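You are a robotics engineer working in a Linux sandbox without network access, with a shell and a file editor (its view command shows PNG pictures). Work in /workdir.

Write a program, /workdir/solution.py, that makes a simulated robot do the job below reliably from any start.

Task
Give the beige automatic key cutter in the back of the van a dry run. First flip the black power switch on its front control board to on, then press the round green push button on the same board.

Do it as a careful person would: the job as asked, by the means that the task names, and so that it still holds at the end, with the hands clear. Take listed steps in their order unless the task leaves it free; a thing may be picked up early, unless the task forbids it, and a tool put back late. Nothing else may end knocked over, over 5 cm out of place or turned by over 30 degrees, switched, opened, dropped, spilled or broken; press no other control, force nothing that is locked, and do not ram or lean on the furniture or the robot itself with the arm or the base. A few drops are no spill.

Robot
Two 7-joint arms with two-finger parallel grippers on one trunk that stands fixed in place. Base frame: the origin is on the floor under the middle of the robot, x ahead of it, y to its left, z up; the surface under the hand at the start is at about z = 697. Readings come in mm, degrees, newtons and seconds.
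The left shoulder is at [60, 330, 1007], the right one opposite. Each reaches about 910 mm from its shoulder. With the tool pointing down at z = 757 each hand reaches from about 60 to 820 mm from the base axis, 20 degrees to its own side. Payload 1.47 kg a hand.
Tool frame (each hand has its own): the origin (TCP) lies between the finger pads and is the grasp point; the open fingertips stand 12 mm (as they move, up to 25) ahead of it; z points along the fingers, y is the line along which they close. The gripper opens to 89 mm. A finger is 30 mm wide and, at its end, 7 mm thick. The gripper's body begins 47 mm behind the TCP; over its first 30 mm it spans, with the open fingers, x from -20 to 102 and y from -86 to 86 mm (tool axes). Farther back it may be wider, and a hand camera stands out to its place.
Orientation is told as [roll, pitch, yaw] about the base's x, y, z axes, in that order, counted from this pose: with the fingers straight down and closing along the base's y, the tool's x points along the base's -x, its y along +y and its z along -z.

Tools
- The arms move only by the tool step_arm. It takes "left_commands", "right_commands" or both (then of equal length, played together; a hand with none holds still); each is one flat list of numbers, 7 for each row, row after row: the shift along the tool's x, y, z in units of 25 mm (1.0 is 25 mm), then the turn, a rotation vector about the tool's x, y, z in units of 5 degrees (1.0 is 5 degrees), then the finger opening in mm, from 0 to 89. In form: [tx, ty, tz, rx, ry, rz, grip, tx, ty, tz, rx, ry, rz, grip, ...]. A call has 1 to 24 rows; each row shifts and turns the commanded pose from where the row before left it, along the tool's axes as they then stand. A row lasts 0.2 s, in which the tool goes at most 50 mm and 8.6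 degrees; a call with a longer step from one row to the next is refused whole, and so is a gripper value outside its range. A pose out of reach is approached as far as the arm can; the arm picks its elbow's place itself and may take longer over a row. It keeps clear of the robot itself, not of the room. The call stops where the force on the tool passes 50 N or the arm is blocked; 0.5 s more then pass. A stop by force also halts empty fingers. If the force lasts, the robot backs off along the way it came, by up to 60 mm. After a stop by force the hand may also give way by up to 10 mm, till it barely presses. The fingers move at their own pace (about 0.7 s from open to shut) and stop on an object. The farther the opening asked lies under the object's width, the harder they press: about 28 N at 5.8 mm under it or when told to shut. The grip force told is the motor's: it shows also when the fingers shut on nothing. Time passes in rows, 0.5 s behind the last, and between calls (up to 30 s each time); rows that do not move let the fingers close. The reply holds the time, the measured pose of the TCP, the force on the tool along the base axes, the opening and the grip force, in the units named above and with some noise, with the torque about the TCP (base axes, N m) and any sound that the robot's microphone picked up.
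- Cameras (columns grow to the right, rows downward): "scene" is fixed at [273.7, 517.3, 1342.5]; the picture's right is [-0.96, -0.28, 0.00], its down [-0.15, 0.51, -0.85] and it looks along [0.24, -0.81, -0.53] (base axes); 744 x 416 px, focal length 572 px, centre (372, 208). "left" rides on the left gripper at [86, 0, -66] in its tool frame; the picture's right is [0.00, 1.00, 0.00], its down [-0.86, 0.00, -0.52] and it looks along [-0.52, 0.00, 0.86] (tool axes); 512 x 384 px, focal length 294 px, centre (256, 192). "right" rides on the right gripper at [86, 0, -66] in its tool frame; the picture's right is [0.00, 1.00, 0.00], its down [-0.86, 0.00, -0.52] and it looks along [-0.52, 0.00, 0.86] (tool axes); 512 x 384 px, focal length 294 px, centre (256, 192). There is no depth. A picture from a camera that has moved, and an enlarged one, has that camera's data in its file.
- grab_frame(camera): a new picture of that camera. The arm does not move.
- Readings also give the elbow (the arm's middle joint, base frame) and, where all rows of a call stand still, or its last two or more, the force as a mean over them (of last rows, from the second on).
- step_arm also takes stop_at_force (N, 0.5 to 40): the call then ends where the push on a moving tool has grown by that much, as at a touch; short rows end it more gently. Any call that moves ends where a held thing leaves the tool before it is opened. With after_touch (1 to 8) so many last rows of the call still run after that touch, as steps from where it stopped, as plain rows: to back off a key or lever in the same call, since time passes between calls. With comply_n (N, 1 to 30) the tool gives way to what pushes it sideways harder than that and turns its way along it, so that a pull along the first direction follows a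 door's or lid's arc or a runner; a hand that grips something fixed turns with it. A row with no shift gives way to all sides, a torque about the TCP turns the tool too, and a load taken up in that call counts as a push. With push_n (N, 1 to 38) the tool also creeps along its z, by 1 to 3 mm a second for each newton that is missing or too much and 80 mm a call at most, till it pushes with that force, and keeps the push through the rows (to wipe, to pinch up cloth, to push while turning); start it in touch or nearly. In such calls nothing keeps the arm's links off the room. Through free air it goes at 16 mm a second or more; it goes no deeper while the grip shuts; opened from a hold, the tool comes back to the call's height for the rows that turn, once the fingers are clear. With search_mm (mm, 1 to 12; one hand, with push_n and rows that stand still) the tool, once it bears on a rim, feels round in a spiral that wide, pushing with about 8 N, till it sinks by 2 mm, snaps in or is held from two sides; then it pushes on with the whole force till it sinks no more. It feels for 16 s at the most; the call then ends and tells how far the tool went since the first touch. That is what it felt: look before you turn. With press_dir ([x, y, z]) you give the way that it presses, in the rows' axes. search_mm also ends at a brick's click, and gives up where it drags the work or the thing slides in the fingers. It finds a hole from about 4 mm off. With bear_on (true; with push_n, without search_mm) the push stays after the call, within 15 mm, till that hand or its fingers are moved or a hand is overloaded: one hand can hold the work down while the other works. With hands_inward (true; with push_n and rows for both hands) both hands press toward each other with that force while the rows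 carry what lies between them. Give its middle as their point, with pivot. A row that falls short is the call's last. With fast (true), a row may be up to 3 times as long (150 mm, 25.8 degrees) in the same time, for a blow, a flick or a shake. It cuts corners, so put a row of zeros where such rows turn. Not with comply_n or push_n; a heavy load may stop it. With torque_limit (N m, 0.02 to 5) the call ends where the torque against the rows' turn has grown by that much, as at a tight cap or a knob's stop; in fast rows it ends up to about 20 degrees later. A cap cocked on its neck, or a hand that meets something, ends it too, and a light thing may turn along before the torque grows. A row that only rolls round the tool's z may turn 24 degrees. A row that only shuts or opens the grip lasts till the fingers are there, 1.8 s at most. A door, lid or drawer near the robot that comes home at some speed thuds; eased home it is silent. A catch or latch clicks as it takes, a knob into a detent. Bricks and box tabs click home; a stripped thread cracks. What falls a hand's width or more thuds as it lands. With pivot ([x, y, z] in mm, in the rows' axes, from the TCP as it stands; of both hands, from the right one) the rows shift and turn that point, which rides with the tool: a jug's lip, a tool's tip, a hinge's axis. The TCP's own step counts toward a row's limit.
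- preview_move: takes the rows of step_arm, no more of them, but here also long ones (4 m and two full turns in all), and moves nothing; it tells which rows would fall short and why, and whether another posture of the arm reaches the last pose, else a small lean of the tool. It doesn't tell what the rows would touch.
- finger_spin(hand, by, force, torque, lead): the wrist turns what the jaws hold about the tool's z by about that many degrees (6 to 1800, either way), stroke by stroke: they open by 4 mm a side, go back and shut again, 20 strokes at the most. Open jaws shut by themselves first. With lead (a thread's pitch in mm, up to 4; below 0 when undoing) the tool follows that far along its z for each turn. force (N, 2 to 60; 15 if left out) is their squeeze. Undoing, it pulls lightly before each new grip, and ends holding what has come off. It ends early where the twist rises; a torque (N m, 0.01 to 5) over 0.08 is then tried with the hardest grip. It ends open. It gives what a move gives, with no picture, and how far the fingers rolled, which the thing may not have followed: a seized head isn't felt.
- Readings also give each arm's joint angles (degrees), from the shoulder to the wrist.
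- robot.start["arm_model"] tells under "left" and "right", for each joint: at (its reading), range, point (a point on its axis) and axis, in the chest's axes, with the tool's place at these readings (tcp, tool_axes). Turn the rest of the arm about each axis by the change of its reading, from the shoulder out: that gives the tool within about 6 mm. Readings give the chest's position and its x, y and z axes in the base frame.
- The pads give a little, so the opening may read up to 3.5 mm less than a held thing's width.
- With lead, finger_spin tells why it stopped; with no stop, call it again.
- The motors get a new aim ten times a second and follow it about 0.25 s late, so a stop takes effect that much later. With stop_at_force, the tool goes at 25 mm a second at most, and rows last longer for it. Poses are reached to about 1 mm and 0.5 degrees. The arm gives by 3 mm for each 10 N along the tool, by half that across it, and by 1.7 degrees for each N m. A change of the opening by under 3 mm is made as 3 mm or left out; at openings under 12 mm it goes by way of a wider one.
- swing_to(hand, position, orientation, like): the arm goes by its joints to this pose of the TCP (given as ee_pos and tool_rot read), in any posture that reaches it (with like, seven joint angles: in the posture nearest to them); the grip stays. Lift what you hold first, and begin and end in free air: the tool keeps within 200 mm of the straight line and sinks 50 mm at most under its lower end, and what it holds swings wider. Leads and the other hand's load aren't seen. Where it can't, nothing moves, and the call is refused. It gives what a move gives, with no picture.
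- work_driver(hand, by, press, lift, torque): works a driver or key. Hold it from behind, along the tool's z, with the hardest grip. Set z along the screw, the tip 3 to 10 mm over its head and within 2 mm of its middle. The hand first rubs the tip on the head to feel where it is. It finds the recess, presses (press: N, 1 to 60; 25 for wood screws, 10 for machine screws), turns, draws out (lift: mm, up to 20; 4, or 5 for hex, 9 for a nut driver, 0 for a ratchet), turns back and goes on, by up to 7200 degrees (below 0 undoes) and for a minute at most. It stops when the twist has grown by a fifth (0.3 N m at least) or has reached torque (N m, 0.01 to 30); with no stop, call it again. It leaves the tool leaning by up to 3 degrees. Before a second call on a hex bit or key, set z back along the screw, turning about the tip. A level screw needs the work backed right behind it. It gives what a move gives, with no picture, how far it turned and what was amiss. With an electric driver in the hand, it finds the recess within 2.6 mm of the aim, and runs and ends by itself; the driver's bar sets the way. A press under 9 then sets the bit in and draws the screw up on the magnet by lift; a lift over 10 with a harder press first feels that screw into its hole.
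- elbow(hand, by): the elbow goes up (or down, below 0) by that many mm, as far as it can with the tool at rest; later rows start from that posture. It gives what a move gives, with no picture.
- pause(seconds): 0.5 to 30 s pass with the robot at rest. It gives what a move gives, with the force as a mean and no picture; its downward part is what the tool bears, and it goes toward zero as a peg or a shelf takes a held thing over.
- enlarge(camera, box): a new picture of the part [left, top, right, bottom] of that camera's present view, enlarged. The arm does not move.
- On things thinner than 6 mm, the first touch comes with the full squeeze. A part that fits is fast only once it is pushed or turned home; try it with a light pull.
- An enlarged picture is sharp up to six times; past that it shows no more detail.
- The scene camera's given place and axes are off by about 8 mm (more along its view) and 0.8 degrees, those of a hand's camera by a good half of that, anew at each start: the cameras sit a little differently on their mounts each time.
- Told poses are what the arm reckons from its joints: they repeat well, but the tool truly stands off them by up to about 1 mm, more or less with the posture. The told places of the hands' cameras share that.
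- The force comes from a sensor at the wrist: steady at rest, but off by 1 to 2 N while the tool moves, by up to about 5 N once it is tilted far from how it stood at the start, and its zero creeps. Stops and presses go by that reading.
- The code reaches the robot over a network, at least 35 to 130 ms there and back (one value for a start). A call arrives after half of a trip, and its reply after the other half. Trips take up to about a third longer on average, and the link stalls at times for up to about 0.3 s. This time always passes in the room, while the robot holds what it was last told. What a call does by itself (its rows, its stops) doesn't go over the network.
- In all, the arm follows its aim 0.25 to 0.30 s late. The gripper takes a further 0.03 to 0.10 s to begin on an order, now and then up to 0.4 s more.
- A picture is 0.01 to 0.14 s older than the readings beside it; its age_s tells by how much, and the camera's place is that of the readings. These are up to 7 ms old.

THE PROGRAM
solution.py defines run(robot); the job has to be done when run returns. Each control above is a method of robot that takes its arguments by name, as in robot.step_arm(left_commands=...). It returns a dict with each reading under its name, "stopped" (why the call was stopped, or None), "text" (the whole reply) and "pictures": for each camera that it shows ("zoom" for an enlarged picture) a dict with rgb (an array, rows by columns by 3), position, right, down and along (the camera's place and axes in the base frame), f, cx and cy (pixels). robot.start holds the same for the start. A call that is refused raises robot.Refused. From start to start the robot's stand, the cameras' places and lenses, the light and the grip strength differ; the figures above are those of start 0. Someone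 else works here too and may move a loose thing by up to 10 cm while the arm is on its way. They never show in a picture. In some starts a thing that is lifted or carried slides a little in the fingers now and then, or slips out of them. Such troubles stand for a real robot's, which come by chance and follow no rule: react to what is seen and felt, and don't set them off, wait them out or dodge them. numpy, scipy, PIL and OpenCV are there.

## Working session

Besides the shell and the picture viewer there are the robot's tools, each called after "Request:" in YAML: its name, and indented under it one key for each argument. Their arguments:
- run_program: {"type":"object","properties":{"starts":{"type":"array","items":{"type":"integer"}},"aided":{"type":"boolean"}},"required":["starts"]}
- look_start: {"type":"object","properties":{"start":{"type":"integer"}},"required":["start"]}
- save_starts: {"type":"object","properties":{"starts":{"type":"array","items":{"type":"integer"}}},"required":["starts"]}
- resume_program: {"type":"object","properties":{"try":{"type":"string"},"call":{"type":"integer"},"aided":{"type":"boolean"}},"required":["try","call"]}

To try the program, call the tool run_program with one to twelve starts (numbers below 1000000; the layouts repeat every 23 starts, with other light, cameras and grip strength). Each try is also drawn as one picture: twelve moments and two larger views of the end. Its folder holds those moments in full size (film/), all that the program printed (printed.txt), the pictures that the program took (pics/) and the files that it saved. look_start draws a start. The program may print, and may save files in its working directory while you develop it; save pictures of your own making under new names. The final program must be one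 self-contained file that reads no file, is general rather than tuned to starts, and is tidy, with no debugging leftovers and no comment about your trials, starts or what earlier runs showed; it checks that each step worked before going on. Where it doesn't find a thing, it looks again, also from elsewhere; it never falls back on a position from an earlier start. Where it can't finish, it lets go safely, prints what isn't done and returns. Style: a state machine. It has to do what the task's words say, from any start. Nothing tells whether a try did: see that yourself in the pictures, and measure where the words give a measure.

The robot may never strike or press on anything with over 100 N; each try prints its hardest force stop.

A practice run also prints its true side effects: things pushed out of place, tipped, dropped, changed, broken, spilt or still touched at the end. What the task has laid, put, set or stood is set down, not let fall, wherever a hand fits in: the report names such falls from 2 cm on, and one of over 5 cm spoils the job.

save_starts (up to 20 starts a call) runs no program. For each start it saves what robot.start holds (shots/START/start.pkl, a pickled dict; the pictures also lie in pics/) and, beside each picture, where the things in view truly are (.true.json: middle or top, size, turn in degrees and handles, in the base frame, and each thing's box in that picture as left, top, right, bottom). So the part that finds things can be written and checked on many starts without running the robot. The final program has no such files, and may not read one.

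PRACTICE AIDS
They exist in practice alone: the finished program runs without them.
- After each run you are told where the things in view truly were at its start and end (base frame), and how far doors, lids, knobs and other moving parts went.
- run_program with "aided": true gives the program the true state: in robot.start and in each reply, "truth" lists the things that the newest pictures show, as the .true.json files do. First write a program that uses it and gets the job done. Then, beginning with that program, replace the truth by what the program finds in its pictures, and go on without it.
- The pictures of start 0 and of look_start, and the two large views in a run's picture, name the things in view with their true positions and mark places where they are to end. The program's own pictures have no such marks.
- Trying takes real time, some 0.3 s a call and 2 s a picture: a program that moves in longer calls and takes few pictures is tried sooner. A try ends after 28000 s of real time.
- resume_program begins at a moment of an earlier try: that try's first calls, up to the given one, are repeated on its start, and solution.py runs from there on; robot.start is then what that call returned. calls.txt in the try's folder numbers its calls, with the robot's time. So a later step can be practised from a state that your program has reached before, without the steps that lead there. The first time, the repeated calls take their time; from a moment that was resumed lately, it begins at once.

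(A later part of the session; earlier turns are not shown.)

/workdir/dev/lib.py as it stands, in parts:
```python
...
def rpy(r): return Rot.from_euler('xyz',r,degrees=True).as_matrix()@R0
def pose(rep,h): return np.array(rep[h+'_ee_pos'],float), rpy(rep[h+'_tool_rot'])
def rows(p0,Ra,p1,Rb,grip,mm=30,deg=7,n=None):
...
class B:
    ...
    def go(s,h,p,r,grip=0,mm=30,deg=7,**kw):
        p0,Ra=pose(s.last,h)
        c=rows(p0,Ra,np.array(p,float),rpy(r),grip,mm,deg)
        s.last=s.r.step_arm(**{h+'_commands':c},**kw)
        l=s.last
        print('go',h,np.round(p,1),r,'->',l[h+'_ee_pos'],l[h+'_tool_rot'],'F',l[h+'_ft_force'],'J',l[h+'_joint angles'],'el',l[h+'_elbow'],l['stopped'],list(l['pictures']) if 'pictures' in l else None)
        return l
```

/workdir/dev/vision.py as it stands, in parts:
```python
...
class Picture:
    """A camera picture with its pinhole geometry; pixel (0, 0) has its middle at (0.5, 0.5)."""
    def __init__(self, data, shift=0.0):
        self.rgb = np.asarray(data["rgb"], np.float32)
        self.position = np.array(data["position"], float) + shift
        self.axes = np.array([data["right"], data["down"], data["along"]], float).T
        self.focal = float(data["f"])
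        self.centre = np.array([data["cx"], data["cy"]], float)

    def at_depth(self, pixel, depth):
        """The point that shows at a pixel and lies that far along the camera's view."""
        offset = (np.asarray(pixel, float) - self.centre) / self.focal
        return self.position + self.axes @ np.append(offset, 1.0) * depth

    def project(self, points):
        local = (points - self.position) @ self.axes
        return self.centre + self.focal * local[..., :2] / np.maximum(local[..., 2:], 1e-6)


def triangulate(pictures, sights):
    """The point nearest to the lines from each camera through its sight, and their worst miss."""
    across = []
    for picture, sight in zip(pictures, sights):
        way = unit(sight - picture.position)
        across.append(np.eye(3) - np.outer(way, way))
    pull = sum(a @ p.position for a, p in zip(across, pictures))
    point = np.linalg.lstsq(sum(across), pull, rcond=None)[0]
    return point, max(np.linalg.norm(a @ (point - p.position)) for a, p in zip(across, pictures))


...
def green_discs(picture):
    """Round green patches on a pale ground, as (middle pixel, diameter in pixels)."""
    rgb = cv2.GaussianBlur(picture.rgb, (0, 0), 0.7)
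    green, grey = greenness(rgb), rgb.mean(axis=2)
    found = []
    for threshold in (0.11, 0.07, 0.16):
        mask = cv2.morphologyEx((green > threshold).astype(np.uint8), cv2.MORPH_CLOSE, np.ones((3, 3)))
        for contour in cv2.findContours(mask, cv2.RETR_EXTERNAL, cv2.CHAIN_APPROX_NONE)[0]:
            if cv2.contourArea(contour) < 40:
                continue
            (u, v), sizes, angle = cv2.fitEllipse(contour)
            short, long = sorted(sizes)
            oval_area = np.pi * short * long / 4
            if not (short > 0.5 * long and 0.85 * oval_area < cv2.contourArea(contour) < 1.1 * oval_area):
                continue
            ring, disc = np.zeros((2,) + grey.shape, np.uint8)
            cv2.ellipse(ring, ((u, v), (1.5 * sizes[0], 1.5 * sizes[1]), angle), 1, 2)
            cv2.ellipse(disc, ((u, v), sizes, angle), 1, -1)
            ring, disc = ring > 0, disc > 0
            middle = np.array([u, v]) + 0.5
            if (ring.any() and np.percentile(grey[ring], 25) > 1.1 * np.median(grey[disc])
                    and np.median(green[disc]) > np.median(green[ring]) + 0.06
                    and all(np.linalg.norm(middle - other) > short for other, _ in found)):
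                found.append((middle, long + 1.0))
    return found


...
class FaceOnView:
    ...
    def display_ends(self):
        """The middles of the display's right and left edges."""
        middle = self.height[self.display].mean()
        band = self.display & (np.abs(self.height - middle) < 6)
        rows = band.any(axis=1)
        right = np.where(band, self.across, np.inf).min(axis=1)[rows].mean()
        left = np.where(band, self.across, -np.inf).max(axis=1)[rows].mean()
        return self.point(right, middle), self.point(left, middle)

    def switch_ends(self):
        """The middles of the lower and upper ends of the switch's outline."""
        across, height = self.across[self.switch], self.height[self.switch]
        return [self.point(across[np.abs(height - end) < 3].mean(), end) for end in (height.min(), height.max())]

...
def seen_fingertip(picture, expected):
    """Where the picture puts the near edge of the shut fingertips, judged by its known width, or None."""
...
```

```bash
cd /workdir; cat > dev/ev3.py <<'E'
import pickle,sys,glob,time
sys.path.insert(0,'dev')
from vision import *
np.set_printoptions(precision=2,suppress=True,linewidth=200)
for f in sorted(glob.glob('runs/005_*/data.pkl'))[:10]:
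    D=pickle.load(open(f,'rb'))
    p,R=D['c0z']['tcp']; ex=p+R@[15,0,23.5]
    sh=R.T@(ex-seen_fingertip(Picture(D['c0z']),ex))
    o=[]
    for k in ('s1','m2','pre'):
        p=Picture(D[k],D[k]['tcp'][1]@sh)
        a=np.linspace(0,6.28,40)[:,None]; circ=np.cos(a)*[0,1,0]+np.sin(a)*[0,0,1]
        def col(r):
            uv=p.project(D['bt']+r*circ).astype(int); return np.median(p.rgb[uv[:,1],uv[:,0]],0)
        b,w=col(7),col(16); q=b/w
        o.append(f'{k} {b.astype(int)} {w.astype(int)} g={(b[1]-(2*b[0]+b[2])/3)/(b[1]+10):.2f}/{(w[1]-(2*w[0]+w[2])/3)/(w[1]+10):.2f}')
    print(f[14:-9],*o)
E
python3 dev/ev3.py
```

```text
1 s1 [100 187 150] [232 235 235] g=0.36/0.01 m2 [104 180 149] [224 229 230] g=0.32/0.01 pre [121 188 170] [223 229 231] g=0.26/0.01
10 s1 [132 211 182] [239 247 252] g=0.28/0.01 m2 [116 193 168] [228 237 243] g=0.29/0.02 pre [123 198 183] [224 233 240] g=0.26/0.01
11 s1 [111 194 168] [228 239 248] g=0.31/0.02 m2 [115 192 172] [221 235 246] g=0.29/0.02 pre [126 194 188] [207 219 231] g=0.23/0.02
13 s1 [120 215 184] [250 255 255] g=0.33/0.01 m2 [132 220 195] [254 255 255] g=0.29/0.00 pre [150 220 213] [238 247 253] g=0.21/0.01
18 s1 [100 177 140] [220 223 222] g=0.34/0.01 m2 [ 91 156 125] [190 194 192] g=0.32/0.02 pre [115 177 156] [205 210 211] g=0.26/0.02
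2 s1 [ 91 167 138] [196 204 209] g=0.34/0.02 m2 [102 185 159] [215 228 235] g=0.33/0.03 pre [120 190 179] [209 221 228] g=0.25/0.02
3 s1 [120 206 173] [244 244 242] g=0.32/0.00 m2 [113 184 159] [221 225 227] g=0.29/0.01 pre [137 206 191] [233 239 242] g=0.24/0.01
4 s1 [109 190 159] [226 234 236] g=0.32/0.02 m2 [103 177 153] [214 223 227] g=0.30/0.02 pre [149 225 212] [253 254 254] g=0.23/0.00
5 s1 [113 190 151] [231 230 222] g=0.32/0.01 m2 [104 174 141] [214 212 207] g=0.31/0.00 pre [146 214 189] [243 240 236] g=0.24/-0.00
9 s1 [122 208 173] [242 249 253] g=0.32/0.01 m2 [111 189 159] [225 232 237] g=0.31/0.01 pre [133 200 188] [226 233 240] g=0.23/0.01
```

```bash
cd /workdir; cat > solution.py <<'E'
"""Dry run of the automatic key cutter: flip its power switch on, then press its green button.

The left hand works with shut fingertips and its own camera. The control board is located from
pairs of pictures, and the camera's mounting error is measured on the fingertips themselves.
Lengths are in mm, angles in degrees and forces in N.
"""
from dataclasses import dataclass
from enum import Enum, auto
from typing import Optional

import cv2
import numpy as np
from scipy import ndimage
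from scipy.spatial.transform import Rotation

UP = np.array([0.0, 0.0, 1.0])
TOOL_DOWN = np.diag([-1.0, 1.0, -1.0])
SHUT, OPEN = 0.0, 89.0

# The end of the shut fingertips in the tool frame: the camera sees its lower edge, its upper edge does the work.
SEEN_EDGE = np.array([15.0, 0.0, 23.5])
WORK_EDGE = np.array([-15.0, 0.0, 23.5])
TIP_WIDTH = 12.4

IDLE_PLACE = np.array([350.0, -300.0, 1110.0])
CLEAR_PLACE = np.array([380.0, 140.0, 1080.0])
WORK_PITCH = -72.0

# Where to look for the board from: the camera's place, and the tool's pitch and yaw.
VANTAGES = (
    ((290.0, 10.0, 990.0), -50.0, 0.0),
    ((270.0, 10.0, 1050.0), -38.0, 0.0),
    ((290.0, 20.0, 1000.0), -48.0, -25.0),
    ((290.0, 130.0, 1000.0), -48.0, 20.0),
    ((260.0, 40.0, 1060.0), -60.0, 0.0),
)
# Close views of the board, one for each try: the camera's distance, height over the button and sideways shift.
CLOSE_VIEWS = ((205.0, 8.0, 15.0), (215.0, 16.0, 35.0), (195.0, 2.0, 0.0))
# Spots of blank panel to show the fingertips against, leftward and upward of the board's middle.
BLANK_SPOTS = ((0.0, -8.0), (-8.0, -13.0), (8.0, -13.0), (0.0, -18.0))
HALF_BASELINE = 40.0

GUARD_FORCE = 10.0
FLIP_FORCES = (20.0, 28.0, 36.0)
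PRESS_FORCES = (8.0, 14.0, 24.0)


def unit(vector):
    return vector / np.linalg.norm(vector)


def tool_rotation(roll, pitch, yaw):
    return Rotation.from_euler("xyz", [roll, pitch, yaw], degrees=True).as_matrix() @ TOOL_DOWN


def square(side):
    return np.ones((int(side) // 2 * 2 + 1,) * 2, np.uint8)


# Vision


class Picture:
    """A camera picture with its pinhole geometry; the first pixel has its middle at (0.5, 0.5)."""

    def __init__(self, data, shift):
        self.rgb = np.asarray(data["rgb"], np.float32)
        self.position = np.array(data["position"], float) + shift
        self.axes = np.array([data["right"], data["down"], data["along"]], float).T
        self.focal = float(data["f"])
        self.centre = np.array([data["cx"], data["cy"]], float)

    def at_depth(self, pixel, depth):
        """The point that shows at a pixel and lies that far along the camera's view."""
        offset = (np.asarray(pixel, float) - self.centre) / self.focal
        return self.position + self.axes @ np.append(offset, 1.0) * depth

    def project(self, points):
        local = (points - self.position) @ self.axes
        return self.centre + self.focal * local[..., :2] / np.maximum(local[..., 2:], 1.0)

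    def pixels_per_mm(self, point):
        return self.focal / max((point - self.position) @ self.axes[:, 2], 1.0)


def triangulate(pictures, sights):
    """The point where the lines from each camera through its sight meet, or None if they pass each other."""
    ways = [unit(sight - picture.position) for picture, sight in zip(pictures, sights)]
    across = [np.eye(3) - np.outer(way, way) for way in ways]
    pull = sum(a @ picture.position for a, picture in zip(across, pictures))
    point = np.linalg.lstsq(sum(across), pull, rcond=None)[0]
    miss = max(np.linalg.norm(a @ (point - picture.position)) for a, picture in zip(across, pictures))
    return point if miss < 2.0 else None


def greenness(rgb):
    red, green, blue = rgb[..., 0], rgb[..., 1], rgb[..., 2]
    return (green - (2 * red + blue) / 3) / (green + 10.0)


def green_discs(picture):
    """Round green patches on a pale ground, as (middle pixel, diameter in pixels)."""
    rgb = cv2.GaussianBlur(picture.rgb, (0, 0), 0.7)
    green, red = greenness(rgb), rgb[..., 0]
    found = []
    for threshold in (0.14, 0.09, 0.2):
        mask = cv2.morphologyEx((green > threshold).astype(np.uint8), cv2.MORPH_CLOSE, square(3))
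        for contour in cv2.findContours(mask, cv2.RETR_EXTERNAL, cv2.CHAIN_APPROX_SIMPLE)[0]:
            hull = cv2.convexHull(contour)
            area = cv2.contourArea(hull)
            if area < 40 or len(hull) < 6 or cv2.contourArea(contour) < 0.75 * area:
                continue
            middle, sizes, angle = cv2.fitEllipse(hull)
            short, long = sorted(sizes)
            if not (short > 0.5 * long and 0.83 < area / (np.pi * short * long / 4) < 1.1):
                continue
            ring, disc = np.zeros((2,) + red.shape, np.uint8)
            cv2.ellipse(ring, (middle, (1.5 * sizes[0], 1.5 * sizes[1]), angle), 1, 2)
            cv2.ellipse(disc, (middle, sizes, angle), 1, -1)
            ring, disc, middle = ring > 0, disc > 0, np.array(middle) + 0.5
            if (ring.any() and np.percentile(red[ring], 30) > 1.2 * np.median(red[disc])
                    and np.median(green[disc]) > np.median(green[ring]) + 0.08
                    and all(np.linalg.norm(middle - other) > short for other, _ in found)):
                found.append((middle, long + 1.0))
    return found


def button_candidates(first, second):
    """The places of the green discs of a push button's size that both pictures show."""
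    others = green_discs(second)
    for pixel, size in green_discs(first):
        for other_pixel, other_size in others:
            point = triangulate((first, second), (first.at_depth(pixel, 100), second.at_depth(other_pixel, 100)))
            if (point is not None and 14 < size / first.pixels_per_mm(point) < 34
                    and 14 < other_size / second.pixels_per_mm(point) < 34):
                yield point


class FaceOnView:
    """A picture redrawn on an upright plane through the button, with the display and the switch marked out."""

    STEP = 0.3

    def __init__(self, picture, button, inward):
        self.button, self.left = button, np.cross(UP, inward)
        self.across, self.height = np.meshgrid(np.arange(-160, 160, self.STEP), np.arange(-70, 110, self.STEP))
        pixels = picture.project(self.point(self.across[..., None], self.height[..., None])) - 0.5
        smooth = cv2.GaussianBlur(picture.rgb, (0, 0), 0.6)
        self.rgb = cv2.remap(smooth, pixels.astype(np.float32), None, cv2.INTER_LINEAR)

        # The red channel best parts the bluish-black fittings from the beige panel and from shadows on it.
        red = cv2.blur(self.rgb[..., 0], (3, 3))
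        radius = np.hypot(self.across, self.height)
        self.on_button, self.by_button = radius < 14, (radius > 14) & (radius < 19)
        local_level = cv2.morphologyEx(cv2.blur(red, (9, 9)), cv2.MORPH_CLOSE, square(65 / self.STEP))
        self.panel_level = np.maximum(local_level, 0.7 * np.median(red[self.by_button]) + 1.0)
        self.shade = red / self.panel_level

        self.display = self.dark_part(0.7, (1500, 12000), self.height > 0)
        self.switch = None
        if self.display is not None:
            span = self.across[self.display]
            in_row = (self.across > span.min() - 15) & (self.across < span.max() + 15) & (np.abs(self.height) < 15)
            self.switch = self.without_shadow(self.dark_part(0.6, (130, 1000), in_row))

    def point(self, across, height):
        return self.button + across * self.left + height * UP

    def dark_part(self, threshold, areas, region):
        """The largest dark patch that the panel surrounds, of a size within areas and mostly in the region."""
        brush = cv2.getStructuringElement(cv2.MORPH_ELLIPSE, (11, 11))
        dark = cv2.morphologyEx((self.shade < threshold).astype(np.uint8), cv2.MORPH_OPEN, brush) > 0
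        pale, _ = ndimage.label(~dark)
        panel = pale == np.bincount(pale[self.by_button & ~dark], minlength=1).argmax()
        labels, count = ndimage.label(ndimage.binary_fill_holes(panel) & ~panel)
        parts = (labels == index for index in range(1, count + 1))
        fitting = (part for part in parts if areas[0] < part.sum() * self.STEP ** 2 < areas[1]
                   and not self.on_button[part].any() and region[part].mean() > 0.5)
        return max(fitting, key=np.sum, default=None)

    def without_shadow(self, part):
        if part is None:
            return None
        body = np.percentile(self.shade[part], 30)
        solid = part & (self.shade < body + 0.25 * (1 - body))
        solid = cv2.morphologyEx(solid.astype(np.uint8), cv2.MORPH_OPEN, np.ones((3, 11), np.uint8)) > 0
        return solid if solid.any() else None

    def display_ends(self):
        """The middles of the display's right and left edges."""
        middle = self.height[self.display].mean()
        band = self.display & (np.abs(self.height - middle) < 6)
        rows = band.any(axis=1)
        right = np.where(band, self.across, np.inf).min(axis=1)[rows].mean()
        left = np.where(band, self.across, -np.inf).max(axis=1)[rows].mean()
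        return self.point(right, middle), self.point(left, middle)

    def switch_ends(self):
        """The middles of the lower and upper ends of the switch's outline."""
        across, height = self.across[self.switch], self.height[self.switch]
        return [self.point(across[np.abs(height - end) < 3].mean(), end) for end in (height.min(), height.max())]

    def display_is_lit(self):
        inside = self.rgb[self.display]
        glowing = (greenness(inside) > 0.2) & (inside[:, 1] > 0.5 * self.panel_level[self.display])
        return glowing.mean() > 0.02


@dataclass
class Switch:
    """The toggle, by the outer end of its paddle and the far side of the barrel that it turns on."""

    tip: np.ndarray
    root: np.ndarray

    @property
    def is_up(self):
        return self.tip[2] > self.root[2]


@dataclass
class Board:
    """The control board; inward is the level direction into it, middle lies between its two controls."""

    button: np.ndarray
    middle: np.ndarray
    inward: np.ndarray
    lit: bool
    switch: Optional[Switch]

    @property
    def left(self):
        return np.cross(UP, self.inward)

    @property
    def work_rotation(self):
        return tool_rotation(0.0, WORK_PITCH, np.degrees(np.arctan2(self.inward[1], self.inward[0])))


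def read_switch(pictures, views, button, inward):
    """The switch as both views show it, or None if what they show isn't a toggle at one of its stops."""
    if any(view.switch is None for view in views):
        return None
    ends = [triangulate(pictures, sights) for sights in zip(*(view.switch_ends() for view in views))]
    if any(end is None for end in ends):
        return None
    tip, root = sorted(ends, key=lambda end: end @ inward)
    paddle = tip - root
    plausible = (13 < -paddle @ inward < 32 and abs(paddle @ np.cross(UP, inward)) < 5
                 and 12 < abs(paddle[2]) < 30 and -14 < (root - button) @ inward < 4)
    return Switch(tip, root) if plausible else None


def read_board(pictures):
    """The board with a green button under a display that two pictures, taken side by side, show; or None."""
    facing = unit(np.cross(pictures[0].axes[:, 0], UP))
    for button in button_candidates(*pictures):
        views = [FaceOnView(picture, button, facing) for picture in pictures]
        if any(view.display is None for view in views):
            continue
        right, left = (triangulate(pictures, sights) for sights in zip(*(view.display_ends() for view in views)))
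        if right is None or left is None:
            continue
        inward = unit(np.cross(left - right, UP))
        if inward @ facing < 0.7 or abs((left - button) @ inward) > 12:
            continue
        leftward = np.cross(UP, inward)
        middle = button + leftward * (((right + left) / 2 - button) @ leftward)
        lit = all(view.display_is_lit() for view in views)
        return Board(button, middle, inward, lit, read_switch(pictures, views, button, inward))
    return None


def seen_fingertips(picture, expected):
    """Where the picture puts the lower edge of the shut fingertips, judged by their known width; or None."""
    red = cv2.GaussianBlur(picture.rgb[..., 0], (0, 0), 1.0)
    width = TIP_WIDTH * picture.pixels_per_mm(expected)
    dark = (red < (np.percentile(red, 3) + np.percentile(red, 65)) / 2).astype(np.uint8)
    labels, _ = ndimage.label(cv2.morphologyEx(dark, cv2.MORPH_OPEN, square(0.1 * width)))
    at_wrist = labels[-1][labels[-1] > 0]
    if not at_wrist.size:
        return None
    fingers = labels == np.bincount(at_wrist).argmax()
    top = fingers.any(axis=1).argmax()
    rows = np.arange(top + int(0.12 * width), min(top + int(0.5 * width), len(fingers)))
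    if top == 0 or len(rows) < 0.25 * width:
        return None
    corners = []
    for side in (fingers[rows].argmax(axis=1), fingers.shape[1] - fingers[rows, ::-1].argmax(axis=1)):
        line = np.polyfit(rows + 0.5 - top, side, 1)
        if abs(line[0]) > 0.3 or np.abs(np.polyval(line, rows + 0.5 - top) - side).max() > 0.03 * width:
            return None
        corners.append(line[1])
    span = corners[1] - corners[0]
    if not 0.78 * width < span < 1.35 * width:
        return None
    end = np.median(fingers[:, max(int(corners[0]) + 3, 0):int(corners[1]) - 3].argmax(axis=0))
    return picture.at_depth((np.mean(corners), end), TIP_WIDTH * picture.focal / span)


# Motion


class Obstructed(Exception):
    """A move through what should be free air was stopped or fell short."""


class Hand:
    """One arm with its camera. Moves are straight lines from the pose last read."""

    def __init__(self, robot, side, grip):
        self.robot, self.side, self.grip = robot, side, grip
        self.clicked = False
        self.camera_error = np.zeros(3)
        self.take_reading(robot.start)
        self.camera_place = self.rotation.T @ (robot.start["pictures"][side]["position"] - self.position)

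    def take_reading(self, reply):
        self.position = np.array(reply[self.side + "_ee_pos"], float)
        self.rotation = tool_rotation(*reply[self.side + "_tool_rot"])
        self.clicked = self.clicked or "click" in str(reply.get("heard") or "")

    def rows_to(self, position, rotation, step):
        turn = Rotation.from_matrix(self.rotation.T @ rotation).as_rotvec()
        shift = position - self.position
        count = int(max(np.linalg.norm(shift) / step, np.degrees(np.linalg.norm(turn)) / 6.0)) + 1
        rows = []
        for index in range(count):
            axes = self.rotation @ Rotation.from_rotvec(turn * index / count).as_matrix()
            rows.append([*(axes.T @ shift / count / 25), *(np.degrees(turn) / count / 5), self.grip])
        return rows

    def shift_row(self, shift):
        return [*(self.rotation.T @ shift / 25), 0.0, 0.0, 0.0, self.grip]

    def play(self, rows, **options):
        """Runs the rows and tells whether something stopped them."""
        for first in range(0, len(rows), 24):
            commands = [float(value) for row in rows[first:first + 24] for value in row]
            reply = self.robot.step_arm(**{self.side + "_commands": commands}, **options)
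            self.take_reading(reply)
            if reply["stopped"]:
                return True
        return False

    def move(self, position, rotation, guarded=False):
        """Goes to a pose through free air; a guarded move is slow and ends at a light touch."""
        options = {"stop_at_force": GUARD_FORCE} if guarded else {}
        for _ in range(3):
            stopped = self.play(self.rows_to(position, rotation, 20.0), **options)
            if stopped:
                break
            if np.linalg.norm(self.position - position) < 2.5:
                return
        if np.linalg.norm(self.position - position) > 6.0 or stopped:
            raise Obstructed(f"the {self.side} hand was held up at {np.round(self.position).tolist()}")

    def place_edge(self, point, rotation, guarded=False):
        self.move(point - rotation @ WORK_EDGE, rotation, guarded)

    def place_camera(self, point, rotation, guarded=False):
        self.move(point - rotation @ (self.camera_place + self.camera_error), rotation, guarded)

    def draw_back(self, distance):
        """Moves level and away from what the fingers point at."""
        backward = -unit(np.cross(self.rotation[:, 1], UP))
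        self.play(self.rows_to(self.position + distance * backward, self.rotation, 12.0))

    def tool_point(self, offset):
        return self.position + self.rotation @ offset

    def picture(self, box=None):
        if box is None:
            data = self.robot.grab_frame(camera=self.side)["pictures"][self.side]
        else:
            data = self.robot.enlarge(camera=self.side, box=box)["pictures"]["zoom"]
        return Picture(data, self.rotation @ self.camera_error)

    def picture_pair(self, middle, rotation, guarded=False):
        """Two pictures from either side of a point, the nearer side first."""
        sides = [middle + sign * HALF_BASELINE * rotation[:, 1] for sign in (1, -1)]
        sides.sort(key=lambda side: np.linalg.norm(side - self.tool_point(self.camera_place)))
        self.place_camera(sides[0], rotation, guarded)
        first = self.picture()
        self.place_camera(sides[1], rotation)
        return first, self.picture()


# The job


class State(Enum):
    MAKE_ROOM = auto()
    SEARCH = auto()
    INSPECT = auto()
    CALIBRATE = auto()
    FLIP = auto()
    PRESS = auto()
    RECOVER = auto()
    WITHDRAW = auto()
    END = auto()


class DryRun:
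    """The state machine. Every action is followed by INSPECT, which looks at the board and picks the next one."""

    MAX_SEARCHES = 4
    MAX_RECOVERIES = 3
    MAX_STEPS = 40

    def __init__(self, robot):
        self.robot = robot
        self.hand = Hand(robot, "left", SHUT)
        self.idle_hand = Hand(robot, "right", OPEN)
        self.board = None
        self.calibrated = self.switch_clicked = self.power_on = self.pressed = False
        self.searches = self.flips = self.presses = self.recoveries = 0
        self.trouble = None
        self.handlers = {
            State.MAKE_ROOM: self.make_room,
            State.SEARCH: self.search,
            State.INSPECT: self.inspect,
            State.CALIBRATE: self.calibrate,
            State.FLIP: self.flip,
            State.PRESS: self.press,
            State.RECOVER: self.recover,
            State.WITHDRAW: self.withdraw,
        }

    def run(self):
        state, steps = State.MAKE_ROOM, 0
        while state is not State.END:
            steps += 1
            if steps > self.MAX_STEPS:
                state = self.give_up("too many attempts")
            try:
                state = self.handlers[state]()
            except (Obstructed, self.robot.Refused) as error:
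                state = self.after_error(state, error)
        self.report()

    def after_error(self, state, error):
        print(f"{state.name}: {error}")
        self.trouble = str(error)
        if state is State.WITHDRAW:
            return State.END
        self.recoveries += 1
        return State.RECOVER if self.recoveries <= self.MAX_RECOVERIES else State.WITHDRAW

    def give_up(self, reason):
        self.trouble = reason
        return State.WITHDRAW

    def make_room(self):
        self.idle_hand.move(IDLE_PLACE, TOOL_DOWN)
        self.hand.move(CLEAR_PLACE, tool_rotation(0.0, -20.0, 0.0))
        return State.SEARCH

    def search(self):
        """Finds the board roughly, from well back."""
        self.searches += 1
        if self.searches > self.MAX_SEARCHES:
            return self.give_up("the control board could not be made out")
        for place, pitch, yaw in VANTAGES:
            self.board = read_board(self.hand.picture_pair(np.array(place), tool_rotation(0.0, pitch, yaw)))
            if self.board is not None:
                return State.INSPECT
        return State.SEARCH

    def inspect(self):
        """Measures the board from close by and reads the state of the switch."""
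        for distance, height, shift in CLOSE_VIEWS:
            known = self.board
            middle = known.middle - distance * known.inward + height * UP + shift * known.left
            closing_in = (middle - self.hand.tool_point(self.hand.camera_place)) @ known.inward > 20.0
            self.board = read_board(self.hand.picture_pair(middle, known.work_rotation, closing_in))
            if self.board is None:
                self.board = known
            elif self.board.switch is not None:
                return self.next_action()
        return State.SEARCH

    def next_action(self):
        self.power_on = self.board.switch.is_up and (self.board.lit or self.switch_clicked)
        if not self.calibrated:
            return State.CALIBRATE
        if not self.power_on:
            self.pressed = False
            return State.FLIP
        return State.WITHDRAW if self.pressed else State.PRESS

    def calibrate(self):
        """Shows the fingertips to the camera against blank panel, to learn where the camera really sits."""
        board, hand, rotation = self.board, self.hand, self.board.work_rotation
        sight = rotation @ (SEEN_EDGE - hand.camera_place)
        for across, height in BLANK_SPOTS:
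            spot = board.middle + across * board.left + height * UP
            hand.move(spot - 70.0 * sight / (sight @ board.inward) - rotation @ SEEN_EDGE, rotation, guarded=True)
            expected = hand.tool_point(SEEN_EDGE)
            column, row = (int(value) for value in hand.picture().project(expected))
            seen = seen_fingertips(hand.picture([column - 72, row - 50, column + 72, row + 58]), expected)
            if seen is not None:
                hand.camera_error = hand.rotation.T @ (expected - seen)
                board.middle = board.middle + expected - seen
                self.calibrated = True
                return State.INSPECT
        return State.SEARCH

    def button_in_place(self):
        picture = self.hand.picture()
        pixel, tolerance = picture.project(self.board.button), 4.0 * picture.pixels_per_mm(self.board.button)
        return any(np.linalg.norm(middle - pixel) < tolerance for middle, _ in green_discs(picture))

    def flip(self):
        """Slips the fingertips under the paddle and lifts it, drawing back a little as its end swings out."""
        board, hand, rotation = self.board, self.hand, self.board.work_rotation
        if board.switch.is_up:
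            return self.give_up("the switch is up, but the machine shows no sign of power")
        if self.flips == len(FLIP_FORCES):
            return self.give_up("the switch does not stay on")
        tip, root = board.switch.tip, board.switch.root
        start = tip + 14.0 * board.inward - 14.0 * UP
        end = tip + 3.0 * board.inward + (root[2] - tip[2] - 5.0) * UP
        hand.place_edge(start - 55.0 * board.inward, rotation)
        if not self.button_in_place():
            return State.RECOVER
        hand.place_edge(start, rotation, guarded=True)
        hand.clicked = False
        hand.play(hand.rows_to(end - rotation @ WORK_EDGE, rotation, 2.0), stop_at_force=FLIP_FORCES[self.flips])
        self.flips += 1
        hand.draw_back(45.0)
        self.switch_clicked = hand.clicked
        return State.INSPECT

    def press(self):
        """Pushes the button to its stop, holds it there for a moment and listens for its click."""
        board, hand, rotation = self.board, self.hand, self.board.work_rotation
        if self.presses == len(PRESS_FORCES):
            return self.give_up("the button does not click")
        aim = board.button + 2.0 * UP
        hand.place_edge(aim - 50.0 * board.inward, rotation)
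        hand.place_edge(aim - 10.0 * board.inward, rotation, guarded=True)
        hand.clicked = False
        force = PRESS_FORCES[self.presses]
        approach = [hand.shift_row(board.inward * (16.0 + 0.5 * force) / 18)] * 18
        hold = [hand.shift_row(board.inward * depth) for depth in (1.5, 1.5, 0.0, 0.0)]
        touched = hand.play(approach + hold, stop_at_force=force, after_touch=len(hold))
        self.presses += 1
        print("DBG", touched, hand.clicked, hand.tool_point(WORK_EDGE) - aim, self.robot.pause(seconds=0.5)["left_ft_force"])
        on_button = abs((hand.tool_point(WORK_EDGE) - aim) @ board.inward) < 6.0
        hand.draw_back(50.0)
        self.pressed = touched and on_button and hand.clicked
        return State.INSPECT

    def recover(self):
        """Backs away from whatever is in front of the hand and starts over."""
        if self.board is not None:
            self.hand.draw_back(50.0)
        return State.MAKE_ROOM

    def withdraw(self):
        if self.board is not None:
            self.hand.draw_back(50.0)
        self.hand.move(CLEAR_PLACE, tool_rotation(0.0, -40.0, 0.0))
        return State.END

    def report(self):
        if self.power_on and self.pressed:
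            print("Done: the power switch is on and the green button has been pressed.")
            return
        missing = [] if self.power_on else ["switching the power on"]
        missing += [] if self.pressed else ["pressing the green button"]
        print(f"Not done: {' and '.join(missing)} ({self.trouble}).")


def run(robot):
    DryRun(robot).run()
E
cat > dev/ev4.py <<'E'
import pickle,sys,glob,time
sys.path.insert(0,'.')
from solution import *
np.set_printoptions(precision=1,suppress=True,linewidth=200)
E=[]
for f in sorted(glob.glob('runs/005_*/data.pkl')):
    D=pickle.load(open(f,'rb'))
    p,R=D['c0z']['tcp']; ex=p+R@SEEN_EDGE
    sh=R.T@(ex-seen_fingertips(Picture(D['c0z'],0),ex))
    P={k:Picture(v,v['tcp'][1]@sh) for k,v in D.items() if isinstance(v,dict)}
    o=[f[14:-9],[len(green_discs(p)) for p in P.values()]]
    for a,b in (('s1','s2'),('m1','m2'),('o1','o2')):
        B=read_board((P[a],P[b]))
        o+=[a,B and (B.button-D['bt'], round(float(np.degrees(np.arctan2(B.inward[1],B.inward[0]))),1),B.lit,B.switch and bool(B.switch.is_up))]
        if a=='m1': E.append(np.r_[B.button-D['bt'],B.switch.tip-D['sw'],B.switch.root-D['sw']])
    print(*o)
print(np.mean(E,0),np.std(E,0))
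E
python3 dev/ev4.py | sed 's/array//g'
```

```text
1 [1, 1, 1, 1, 1, 1, 1, 0, 0, 1, 1, 1] s1 (([0.1, 1.8, 0.8]), 2.4, False, False) m1 (([ 3.6,  0.5, -0.4]), 2.6, False, False) o1 (([ 3.6,  0.5, -0.3]), 2.3, True, True)
10 [1, 1, 1, 1, 1, 1, 1, 0, 1, 1, 1, 1] s1 (([1.9, 1.7, 1.1]), 3.5, False, False) m1 (([ 2.9, -0.2,  0.5]), 3.0, False, False) o1 (([2.7, 0.2, 0.1]), 2.9, True, True)
11 [1, 1, 1, 1, 1, 1, 1, 0, 1, 1, 1, 1] s1 (([ 1.8,  1.9, -1.2]), 2.4, False, False) m1 (([ 2.8,  1.1, -1. ]), 2.2, False, False) o1 (([ 3.2,  0.9, -1.1]), 2.6, True, True)
13 [1, 1, 1, 1, 1, 1, 1, 0, 1, 1, 1, 1] s1 (([-0.4, -0.2,  1.6]), 0.9, False, False) m1 (([ 3.9,  0.3, -1.6]), 1.6, False, False) o1 (([ 4.5, -0.1, -1.4]), 1.5, True, True)
18 [1, 1, 1, 1, 1, 1, 1, 0, 0, 1, 1, 1] s1 (([ 0.3, -1.1,  1.6]), 1.6, False, None) m1 (([ 2.6, -0.2, -0.4]), 1.3, False, False) o1 (([ 0.5,  0.1, -0. ]), 1.0, True, True)
2 [1, 1, 1, 1, 1, 1, 1, 0, 0, 1, 1, 1] s1 (([1.7, 0.2, 0.6]), 2.3, False, False) m1 (([ 1.2,  0.1, -0.3]), 2.0, False, False) o1 (([ 1. , -0. , -0.5]), 2.2, True, True)
3 [1, 1, 1, 1, 1, 1, 1, 0, 0, 1, 1, 1] s1 (([1.6, 0.4, 0.4]), 1.9, False, False) m1 (([ 2.1, -0.1, -0.5]), 2.1, False, False) o1 (([ 2. , -0.3, -0.3]), 2.3, True, True)
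4 [1, 1, 1, 1, 1, 1, 1, 0, 0, 1, 1, 1] s1 (([ 0.2, -1.5, -0.2]), 0.7, False, False) m1 (([ 0.6, -0.2, -1.9]), 1.1, False, False) o1 (([ 0.4, -0.2, -2. ]), 0.8, True, True)
5 [1, 1, 1, 1, 1, 1, 1, 0, 1, 1, 1, 1] s1 (([ 0.8, -1.3, -1.5]), 1.6, False, False) m1 (([ 1.5, -0.4, -1.4]), 1.5, False, False) o1 (([ 0.7, -0.2, -1.4]), 1.3, True, True)
9 [1, 1, 1, 1, 1, 1, 1, 1, 1, 1, 1, 1] s1 (([ 3.9, -2.3, -1.7]), 2.2, False, False) m1 (([ 3.6, -1. , -0.9]), 1.2, False, False) o1 (([ 6.3, -2.5, -0.5]), 1.6, True, True)
[  2.5  -0.   -0.8 -21.4  -0.4 -14.3   0.5   0.2   5.7] [1.1 0.5 0.7 1.  0.5 0.4 1.4 0.5 0.4]
```

Request:
run_program:
  starts: [6,7,8]

```text
start 6: the program ran to its end; ended at 87 s after 55 calls; force stops 0; side effects: none; picture: runs/006_start6/film.png
truly, at the start (base frame, mm): automatic key cutter power switch middle [615.0, 47.0, 865.0], turned to -0.0 degrees (shut 0.0, open 50.0); automatic key cutter start button middle [636.0, -42.0, 872.0], slid to -0.0 (shut 0.0, open 2.0); code cutter clamp knob middle [606.0, -253.0, 763.0], turned to 0.0 degrees (shut 0.0, open 180.0); code cutter clamp jaw middle [630.0, -252.0, 771.0], slid to 0.0 (shut 0.0, open 6.0); automatic key cutter clamp jaw middle [618.0, -13.0, 776.0], slid to 0.0 (shut 0.0, open 6.0); automatic key cutter clamp knob middle [619.0, -38.0, 768.0], turned to 0.0 degrees (shut 0.0, open 180.0); automatic key cutter end mill middle [659.0, 10.0, 786.0], turned to -0.0 degrees (shut 0.0, open 360.0); automatic key cutter carriage middle [603.0, 0.0, 754.0], slid to 0.0 (shut 0.0, open 50.0); code cutter depth crank middle [576.0, -283.0, 729.0], turned to 0.0 degrees (shut 0.0, open 360.0); code cutter depth slide middle [640.0, -233.0, 760.0], slid to 0.0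 (shut 0.0, open 12.0); decoder case middle [700.0, 400.0, 818.0], turned -84.0 degrees; code cutter cross slide middle [636.0, -241.0, 746.0], slid to 0.0 (shut 0.0, open 17.0)
truly, at the end (base frame, mm): automatic key cutter power switch middle [615.0, 47.0, 878.0], turned to 49.9 degrees (shut 0.0, open 50.0); automatic key cutter start button middle [636.0, -42.0, 872.0], slid to -0.0 (shut 0.0, open 2.0); automatic key cutter clamp jaw middle [618.0, -13.0, 776.0], slid to 0.0 (shut 0.0, open 6.0); automatic key cutter carriage middle [603.0, 0.0, 754.0], slid to 0.0 (shut 0.0, open 50.0); automatic key cutter end mill middle [659.0, 10.0, 786.0], turned to 0.0 degrees (shut 0.0, open 360.0); automatic key cutter clamp knob middle [619.0, -38.0, 768.0], turned to 0.0 degrees (shut 0.0, open 180.0); code cutter clamp knob middle [606.0, -253.0, 763.0], turned to 0.0 degrees (shut 0.0, open 180.0); code cutter clamp jaw middle [630.0, -252.0, 771.0], slid to 0.0 (shut 0.0, open 6.0); code cutter depth crank middle [576.0, -283.0, 729.0], turned to 0.0 degrees (shut 0.0, open 360.0)
truly, parts that move: automatic key cutter power switch turns from 0 (shut) to 50 (open) degrees: -0 at the start, -0 to 49.9 on the way, 49.9 at the end; automatic key cutter start button slides from 0 (shut) to 2 (open) mm: -0 at the start, -0 to 2 on the way, -0 at the end; code cutter clamp knob turns from 0 (shut) to 180 (open) degrees: 0 at the start, 0 to 0 on the way, 0 at the end; code cutter clamp jaw slides from 0 (shut) to 6 (open) mm: 0 at the start, 0 to 0 on the way, 0 at the end; automatic key cutter clamp jaw slides from 0 (shut) to 6 (open) mm: 0 at the start, 0 to 0 on the way, 0 at the end; automatic key cutter clamp knob turns from 0 (shut) to 180 (open) degrees: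 0 at the start, 0 to 0 on the way, 0 at the end; automatic key cutter end mill turns from 0 (shut) to 360 (open) degrees: -0 at the start, -0 to -0 on the way, 0 at the end; automatic key cutter carriage slides from 0 (shut) to 50 (open) mm: 0 at the start, 0 to 0 on the way, 0 at the end
DBG False True [ 1.08100937 -0.88309582  0.12054226] [-6.3, 2.6, 1.4]
DBG False True [ 0.8076802  -0.17140305 -0.88152094] [-6.4, 2.4, 0.4]
DBG False True [ 1.2432088  -0.53699075 -0.28104125] [-7.1, 2.0, 0.8]
Not done: pressing the green button (the button does not click).

start 7: the program ran to its end; ended at 91 s after 55 calls; force stops 0; side effects: none; picture: runs/006_start7/film.png
truly, at the start (base frame, mm): automatic key cutter power switch middle [565.0, 47.0, 865.0], turned to -0.0 degrees (shut 0.0, open 50.0); automatic key cutter start button middle [586.0, -43.0, 872.0], slid to -0.0 (shut 0.0, open 2.0); automatic key cutter clamp knob middle [569.0, -38.0, 768.0], turned to 0.0 degrees (shut 0.0, open 180.0); automatic key cutter clamp jaw middle [568.0, -13.0, 776.0], slid to 0.0 (shut 0.0, open 6.0); code cutter clamp knob middle [556.0, -253.0, 763.0], turned to 0.0 degrees (shut 0.0, open 180.0); code cutter clamp jaw middle [580.0, -252.0, 771.0], slid to 0.0 (shut 0.0, open 6.0); code cutter depth slide middle [590.0, -233.0, 760.0], slid to 0.0 (shut 0.0, open 12.0); automatic key cutter carriage middle [553.0, 0.0, 754.0], slid to 0.0 (shut 0.0, open 50.0); automatic key cutter end mill middle [609.0, 10.0, 786.0], turned to -0.0 degrees (shut 0.0, open 360.0); code cutter cross slide middle [586.0, -241.0, 746.0], slid to 0.0 (shut 0.0, open 17.0); code cutter space crank middle [592.0, -159.0, 729.0], turned to 0.0 degrees (shut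 0.0, open 1440.0); code cutter depth crank middle [526.0, -283.0, 729.0], turned to 0.0 degrees (shut 0.0, open 360.0); code cutter milling wheel middle [636.0, -261.0, 768.0], turned to 0.0 degrees (shut 0.0, open 360.0); automatic key cutter middle [655.0, 5.0, 856.0], turned -88.0 degrees; code cutter middle [684.0, -269.0, 783.0], turned -88.0 degrees
truly, at the end (base frame, mm): automatic key cutter power switch middle [565.0, 47.0, 878.0], turned to 49.9 degrees (shut 0.0, open 50.0); automatic key cutter start button middle [586.0, -43.0, 872.0], slid to -0.0 (shut 0.0, open 2.0); lock cylinder middle [669.0, -466.0, 967.0], turned -84.0 degrees; automatic key cutter clamp jaw middle [568.0, -13.0, 776.0], slid to 0.0 (shut 0.0, open 6.0); automatic key cutter end mill middle [609.0, 10.0, 786.0], turned to 0.0 degrees (shut 0.0, open 360.0); automatic key cutter carriage middle [553.0, 0.0, 754.0], slid to 0.0 (shut 0.0, open 50.0); automatic key cutter clamp knob middle [569.0, -38.0, 768.0], turned to 0.0 degrees (shut 0.0, open 180.0); code cutter clamp knob middle [556.0, -253.0, 763.0], turned to 0.0 degrees (shut 0.0, open 180.0); code cutter clamp jaw middle [580.0, -252.0, 771.0], slid to 0.0 (shut 0.0, open 6.0); code cutter depth crank middle [526.0, -283.0, 729.0], turned to 0.0 degrees (shut 0.0, open 360.0); automatic key cutter middle [655.0, 5.0, 856.0], turned -88.0 degrees; code cutter depth slide middle [590.0, -233.0, 760.0], slid to 0.0 (shut 0.0, open 12.0); code cutter cross slide middle [586.0, -241.0, 746.0], slid to 0.0 (shut 0.0, open 17.0); code cutter milling wheel middle [636.0, -261.0, 768.0], turned to 0.0 degrees (shut 0.0, open 360.0)
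truly, parts that move: automatic key cutter power switch turns from 0 (shut) to 50 (open) degrees: -0 at the start, -0 to 49.9 on the way, 49.9 at the end; automatic key cutter start button slides from 0 (shut) to 2 (open) mm: -0 at the start, -0 to 2 on the way, -0 at the end; automatic key cutter clamp knob turns from 0 (shut) to 180 (open) degrees: 0 at the start, 0 to 0 on the way, 0 at the end; automatic key cutter clamp jaw slides from 0 (shut) to 6 (open) mm: 0 at the start, 0 to 0 on the way, 0 at the end; code cutter clamp knob turns from 0 (shut) to 180 (open) degrees: 0 at the start, 0 to 0 on the way, 0 at the end; code cutter clamp jaw slides from 0 (shut) to 6 (open) mm: 0 at the start, 0 to 0 on the way, 0 at the end; code cutter depth slide slides from 0 (shut) to 12 (open) mm: 0 at the start, 0 to 0 on the way, 0 at the end; automatic key cutter carriage slides from 0 (shut) to 50 (open) mm: 0 at the start, 0 to 0 on the way, 0 at the end
DBG False True [ 0.07756541  0.67382186 -0.84130213] [-6.4, 2.2, 2.3]
DBG False True [-0.30593448  0.08597887  0.9325858 ] [-7.1, 1.8, 2.5]
DBG False True [-0.21400007 -0.36258935 -0.0487289 ] [-8.1, 2.7, 3.3]
Not done: pressing the green button (the button does not click).

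start 8: the program ran to its end; ended at 89 s after 55 calls; force stops 0; side effects: none; picture: runs/006_start8/film.png
truly, at the start (base frame, mm): automatic key cutter power switch middle [565.0, -3.0, 865.0], turned to -0.0 degrees (shut 0.0, open 50.0); automatic key cutter start button middle [586.0, -93.0, 872.0], slid to -0.0 (shut 0.0, open 2.0); code cutter clamp knob middle [556.0, -303.0, 763.0], turned to 0.0 degrees (shut 0.0, open 180.0); automatic key cutter clamp knob middle [569.0, -88.0, 768.0], turned to 0.0 degrees (shut 0.0, open 180.0); code cutter clamp jaw middle [580.0, -302.0, 771.0], slid to 0.0 (shut 0.0, open 6.0); automatic key cutter clamp jaw middle [568.0, -63.0, 776.0], slid to 0.0 (shut 0.0, open 6.0); code cutter depth slide middle [590.0, -283.0, 760.0], slid to 0.0 (shut 0.0, open 12.0); automatic key cutter end mill middle [609.0, -40.0, 786.0], turned to -0.0 degrees (shut 0.0, open 360.0); automatic key cutter carriage middle [553.0, -50.0, 754.0], slid to 0.0 (shut 0.0, open 50.0); code cutter cross slide middle [586.0, -291.0, 746.0], slid to 0.0 (shut 0.0, open 17.0); code cutter depth crank middle [526.0, -333.0, 729.0], turned to 0.0 degrees (shut 0.0, open 360.0); code cutter space crank middle [592.0, -209.0, 729.0], turned to 0.0 degrees (shut 0.0, open 1440.0); code cutter milling wheel middle [636.0, -311.0, 768.0], turned to 0.0 degrees (shut 0.0, open 360.0); automatic key cutter middle [655.0, -45.0, 856.0], turned -88.0 degrees; decoder case middle [650.0, 350.0, 818.0], turned -84.0 degrees; code cutter middle [684.0, -319.0, 783.0], turned -88.0 degrees
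truly, at the end (base frame, mm): automatic key cutter power switch middle [565.0, -3.0, 878.0], turned to 49.9 degrees (shut 0.0, open 50.0); automatic key cutter start button middle [586.0, -93.0, 872.0], slid to -0.0 (shut 0.0, open 2.0); code cutter clamp knob middle [556.0, -303.0, 763.0], turned to 0.0 degrees (shut 0.0, open 180.0); code cutter clamp jaw middle [580.0, -302.0, 771.0], slid to 0.0 (shut 0.0, open 6.0); automatic key cutter clamp jaw middle [568.0, -63.0, 776.0], slid to 0.0 (shut 0.0, open 6.0); automatic key cutter end mill middle [609.0, -40.0, 786.0], turned to -0.0 degrees (shut 0.0, open 360.0); automatic key cutter carriage middle [553.0, -50.0, 754.0], slid to 0.0 (shut 0.0, open 50.0); code cutter depth crank middle [526.0, -333.0, 729.0], turned to 0.0 degrees (shut 0.0, open 360.0); code cutter depth slide middle [590.0, -283.0, 760.0], slid to 0.0 (shut 0.0, open 12.0); automatic key cutter clamp knob middle [569.0, -88.0, 768.0], turned to 0.0 degrees (shut 0.0, open 180.0); code cutter cross slide middle [586.0, -291.0, 746.0], slid to 0.0 (shut 0.0, open 17.0); decoder case middle [650.0, 350.0, 818.0], turned -84.0 degrees; automatic key cutter middle [655.0, -45.0, 856.0], turned -88.0 degrees; code cutter milling wheel middle [636.0, -311.0, 768.0], turned to 0.0 degrees (shut 0.0, open 360.0)
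truly, parts that move: automatic key cutter power switch turns from 0 (shut) to 50 (open) degrees: -0 at the start, -0 to 49.9 on the way, 49.9 at the end; automatic key cutter start button slides from 0 (shut) to 2 (open) mm: -0 at the start, -0 to 2 on the way, -0 at the end; code cutter clamp knob turns from 0 (shut) to 180 (open) degrees: 0 at the start, 0 to 0 on the way, 0 at the end; automatic key cutter clamp knob turns from 0 (shut) to 180 (open) degrees: 0 at the start, 0 to 0 on the way, 0 at the end; code cutter clamp jaw slides from 0 (shut) to 6 (open) mm: 0 at the start, 0 to 0 on the way, 0 at the end; automatic key cutter clamp jaw slides from 0 (shut) to 6 (open) mm: 0 at the start, 0 to 0 on the way, 0 at the end; code cutter depth slide slides from 0 (shut) to 12 (open) mm: 0 at the start, 0 to 0 on the way, 0 at the end; automatic key cutter end mill turns from 0 (shut) to 360 (open) degrees: -0 at the start, -0 to -0 on the way, -0 at the end
DBG False True [ 1.17227072 -0.82382696  0.07815786] [-6.4, 1.9, 1.8]
DBG False True [ 0.38627593 -0.06222514 -0.09584333] [-6.5, 1.3, 1.4]
DBG False True [ 0.980237   -1.07242722  0.5085904 ] [-6.0, -0.1, 1.2]
Not done: pressing the green button (the button does not click).
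```

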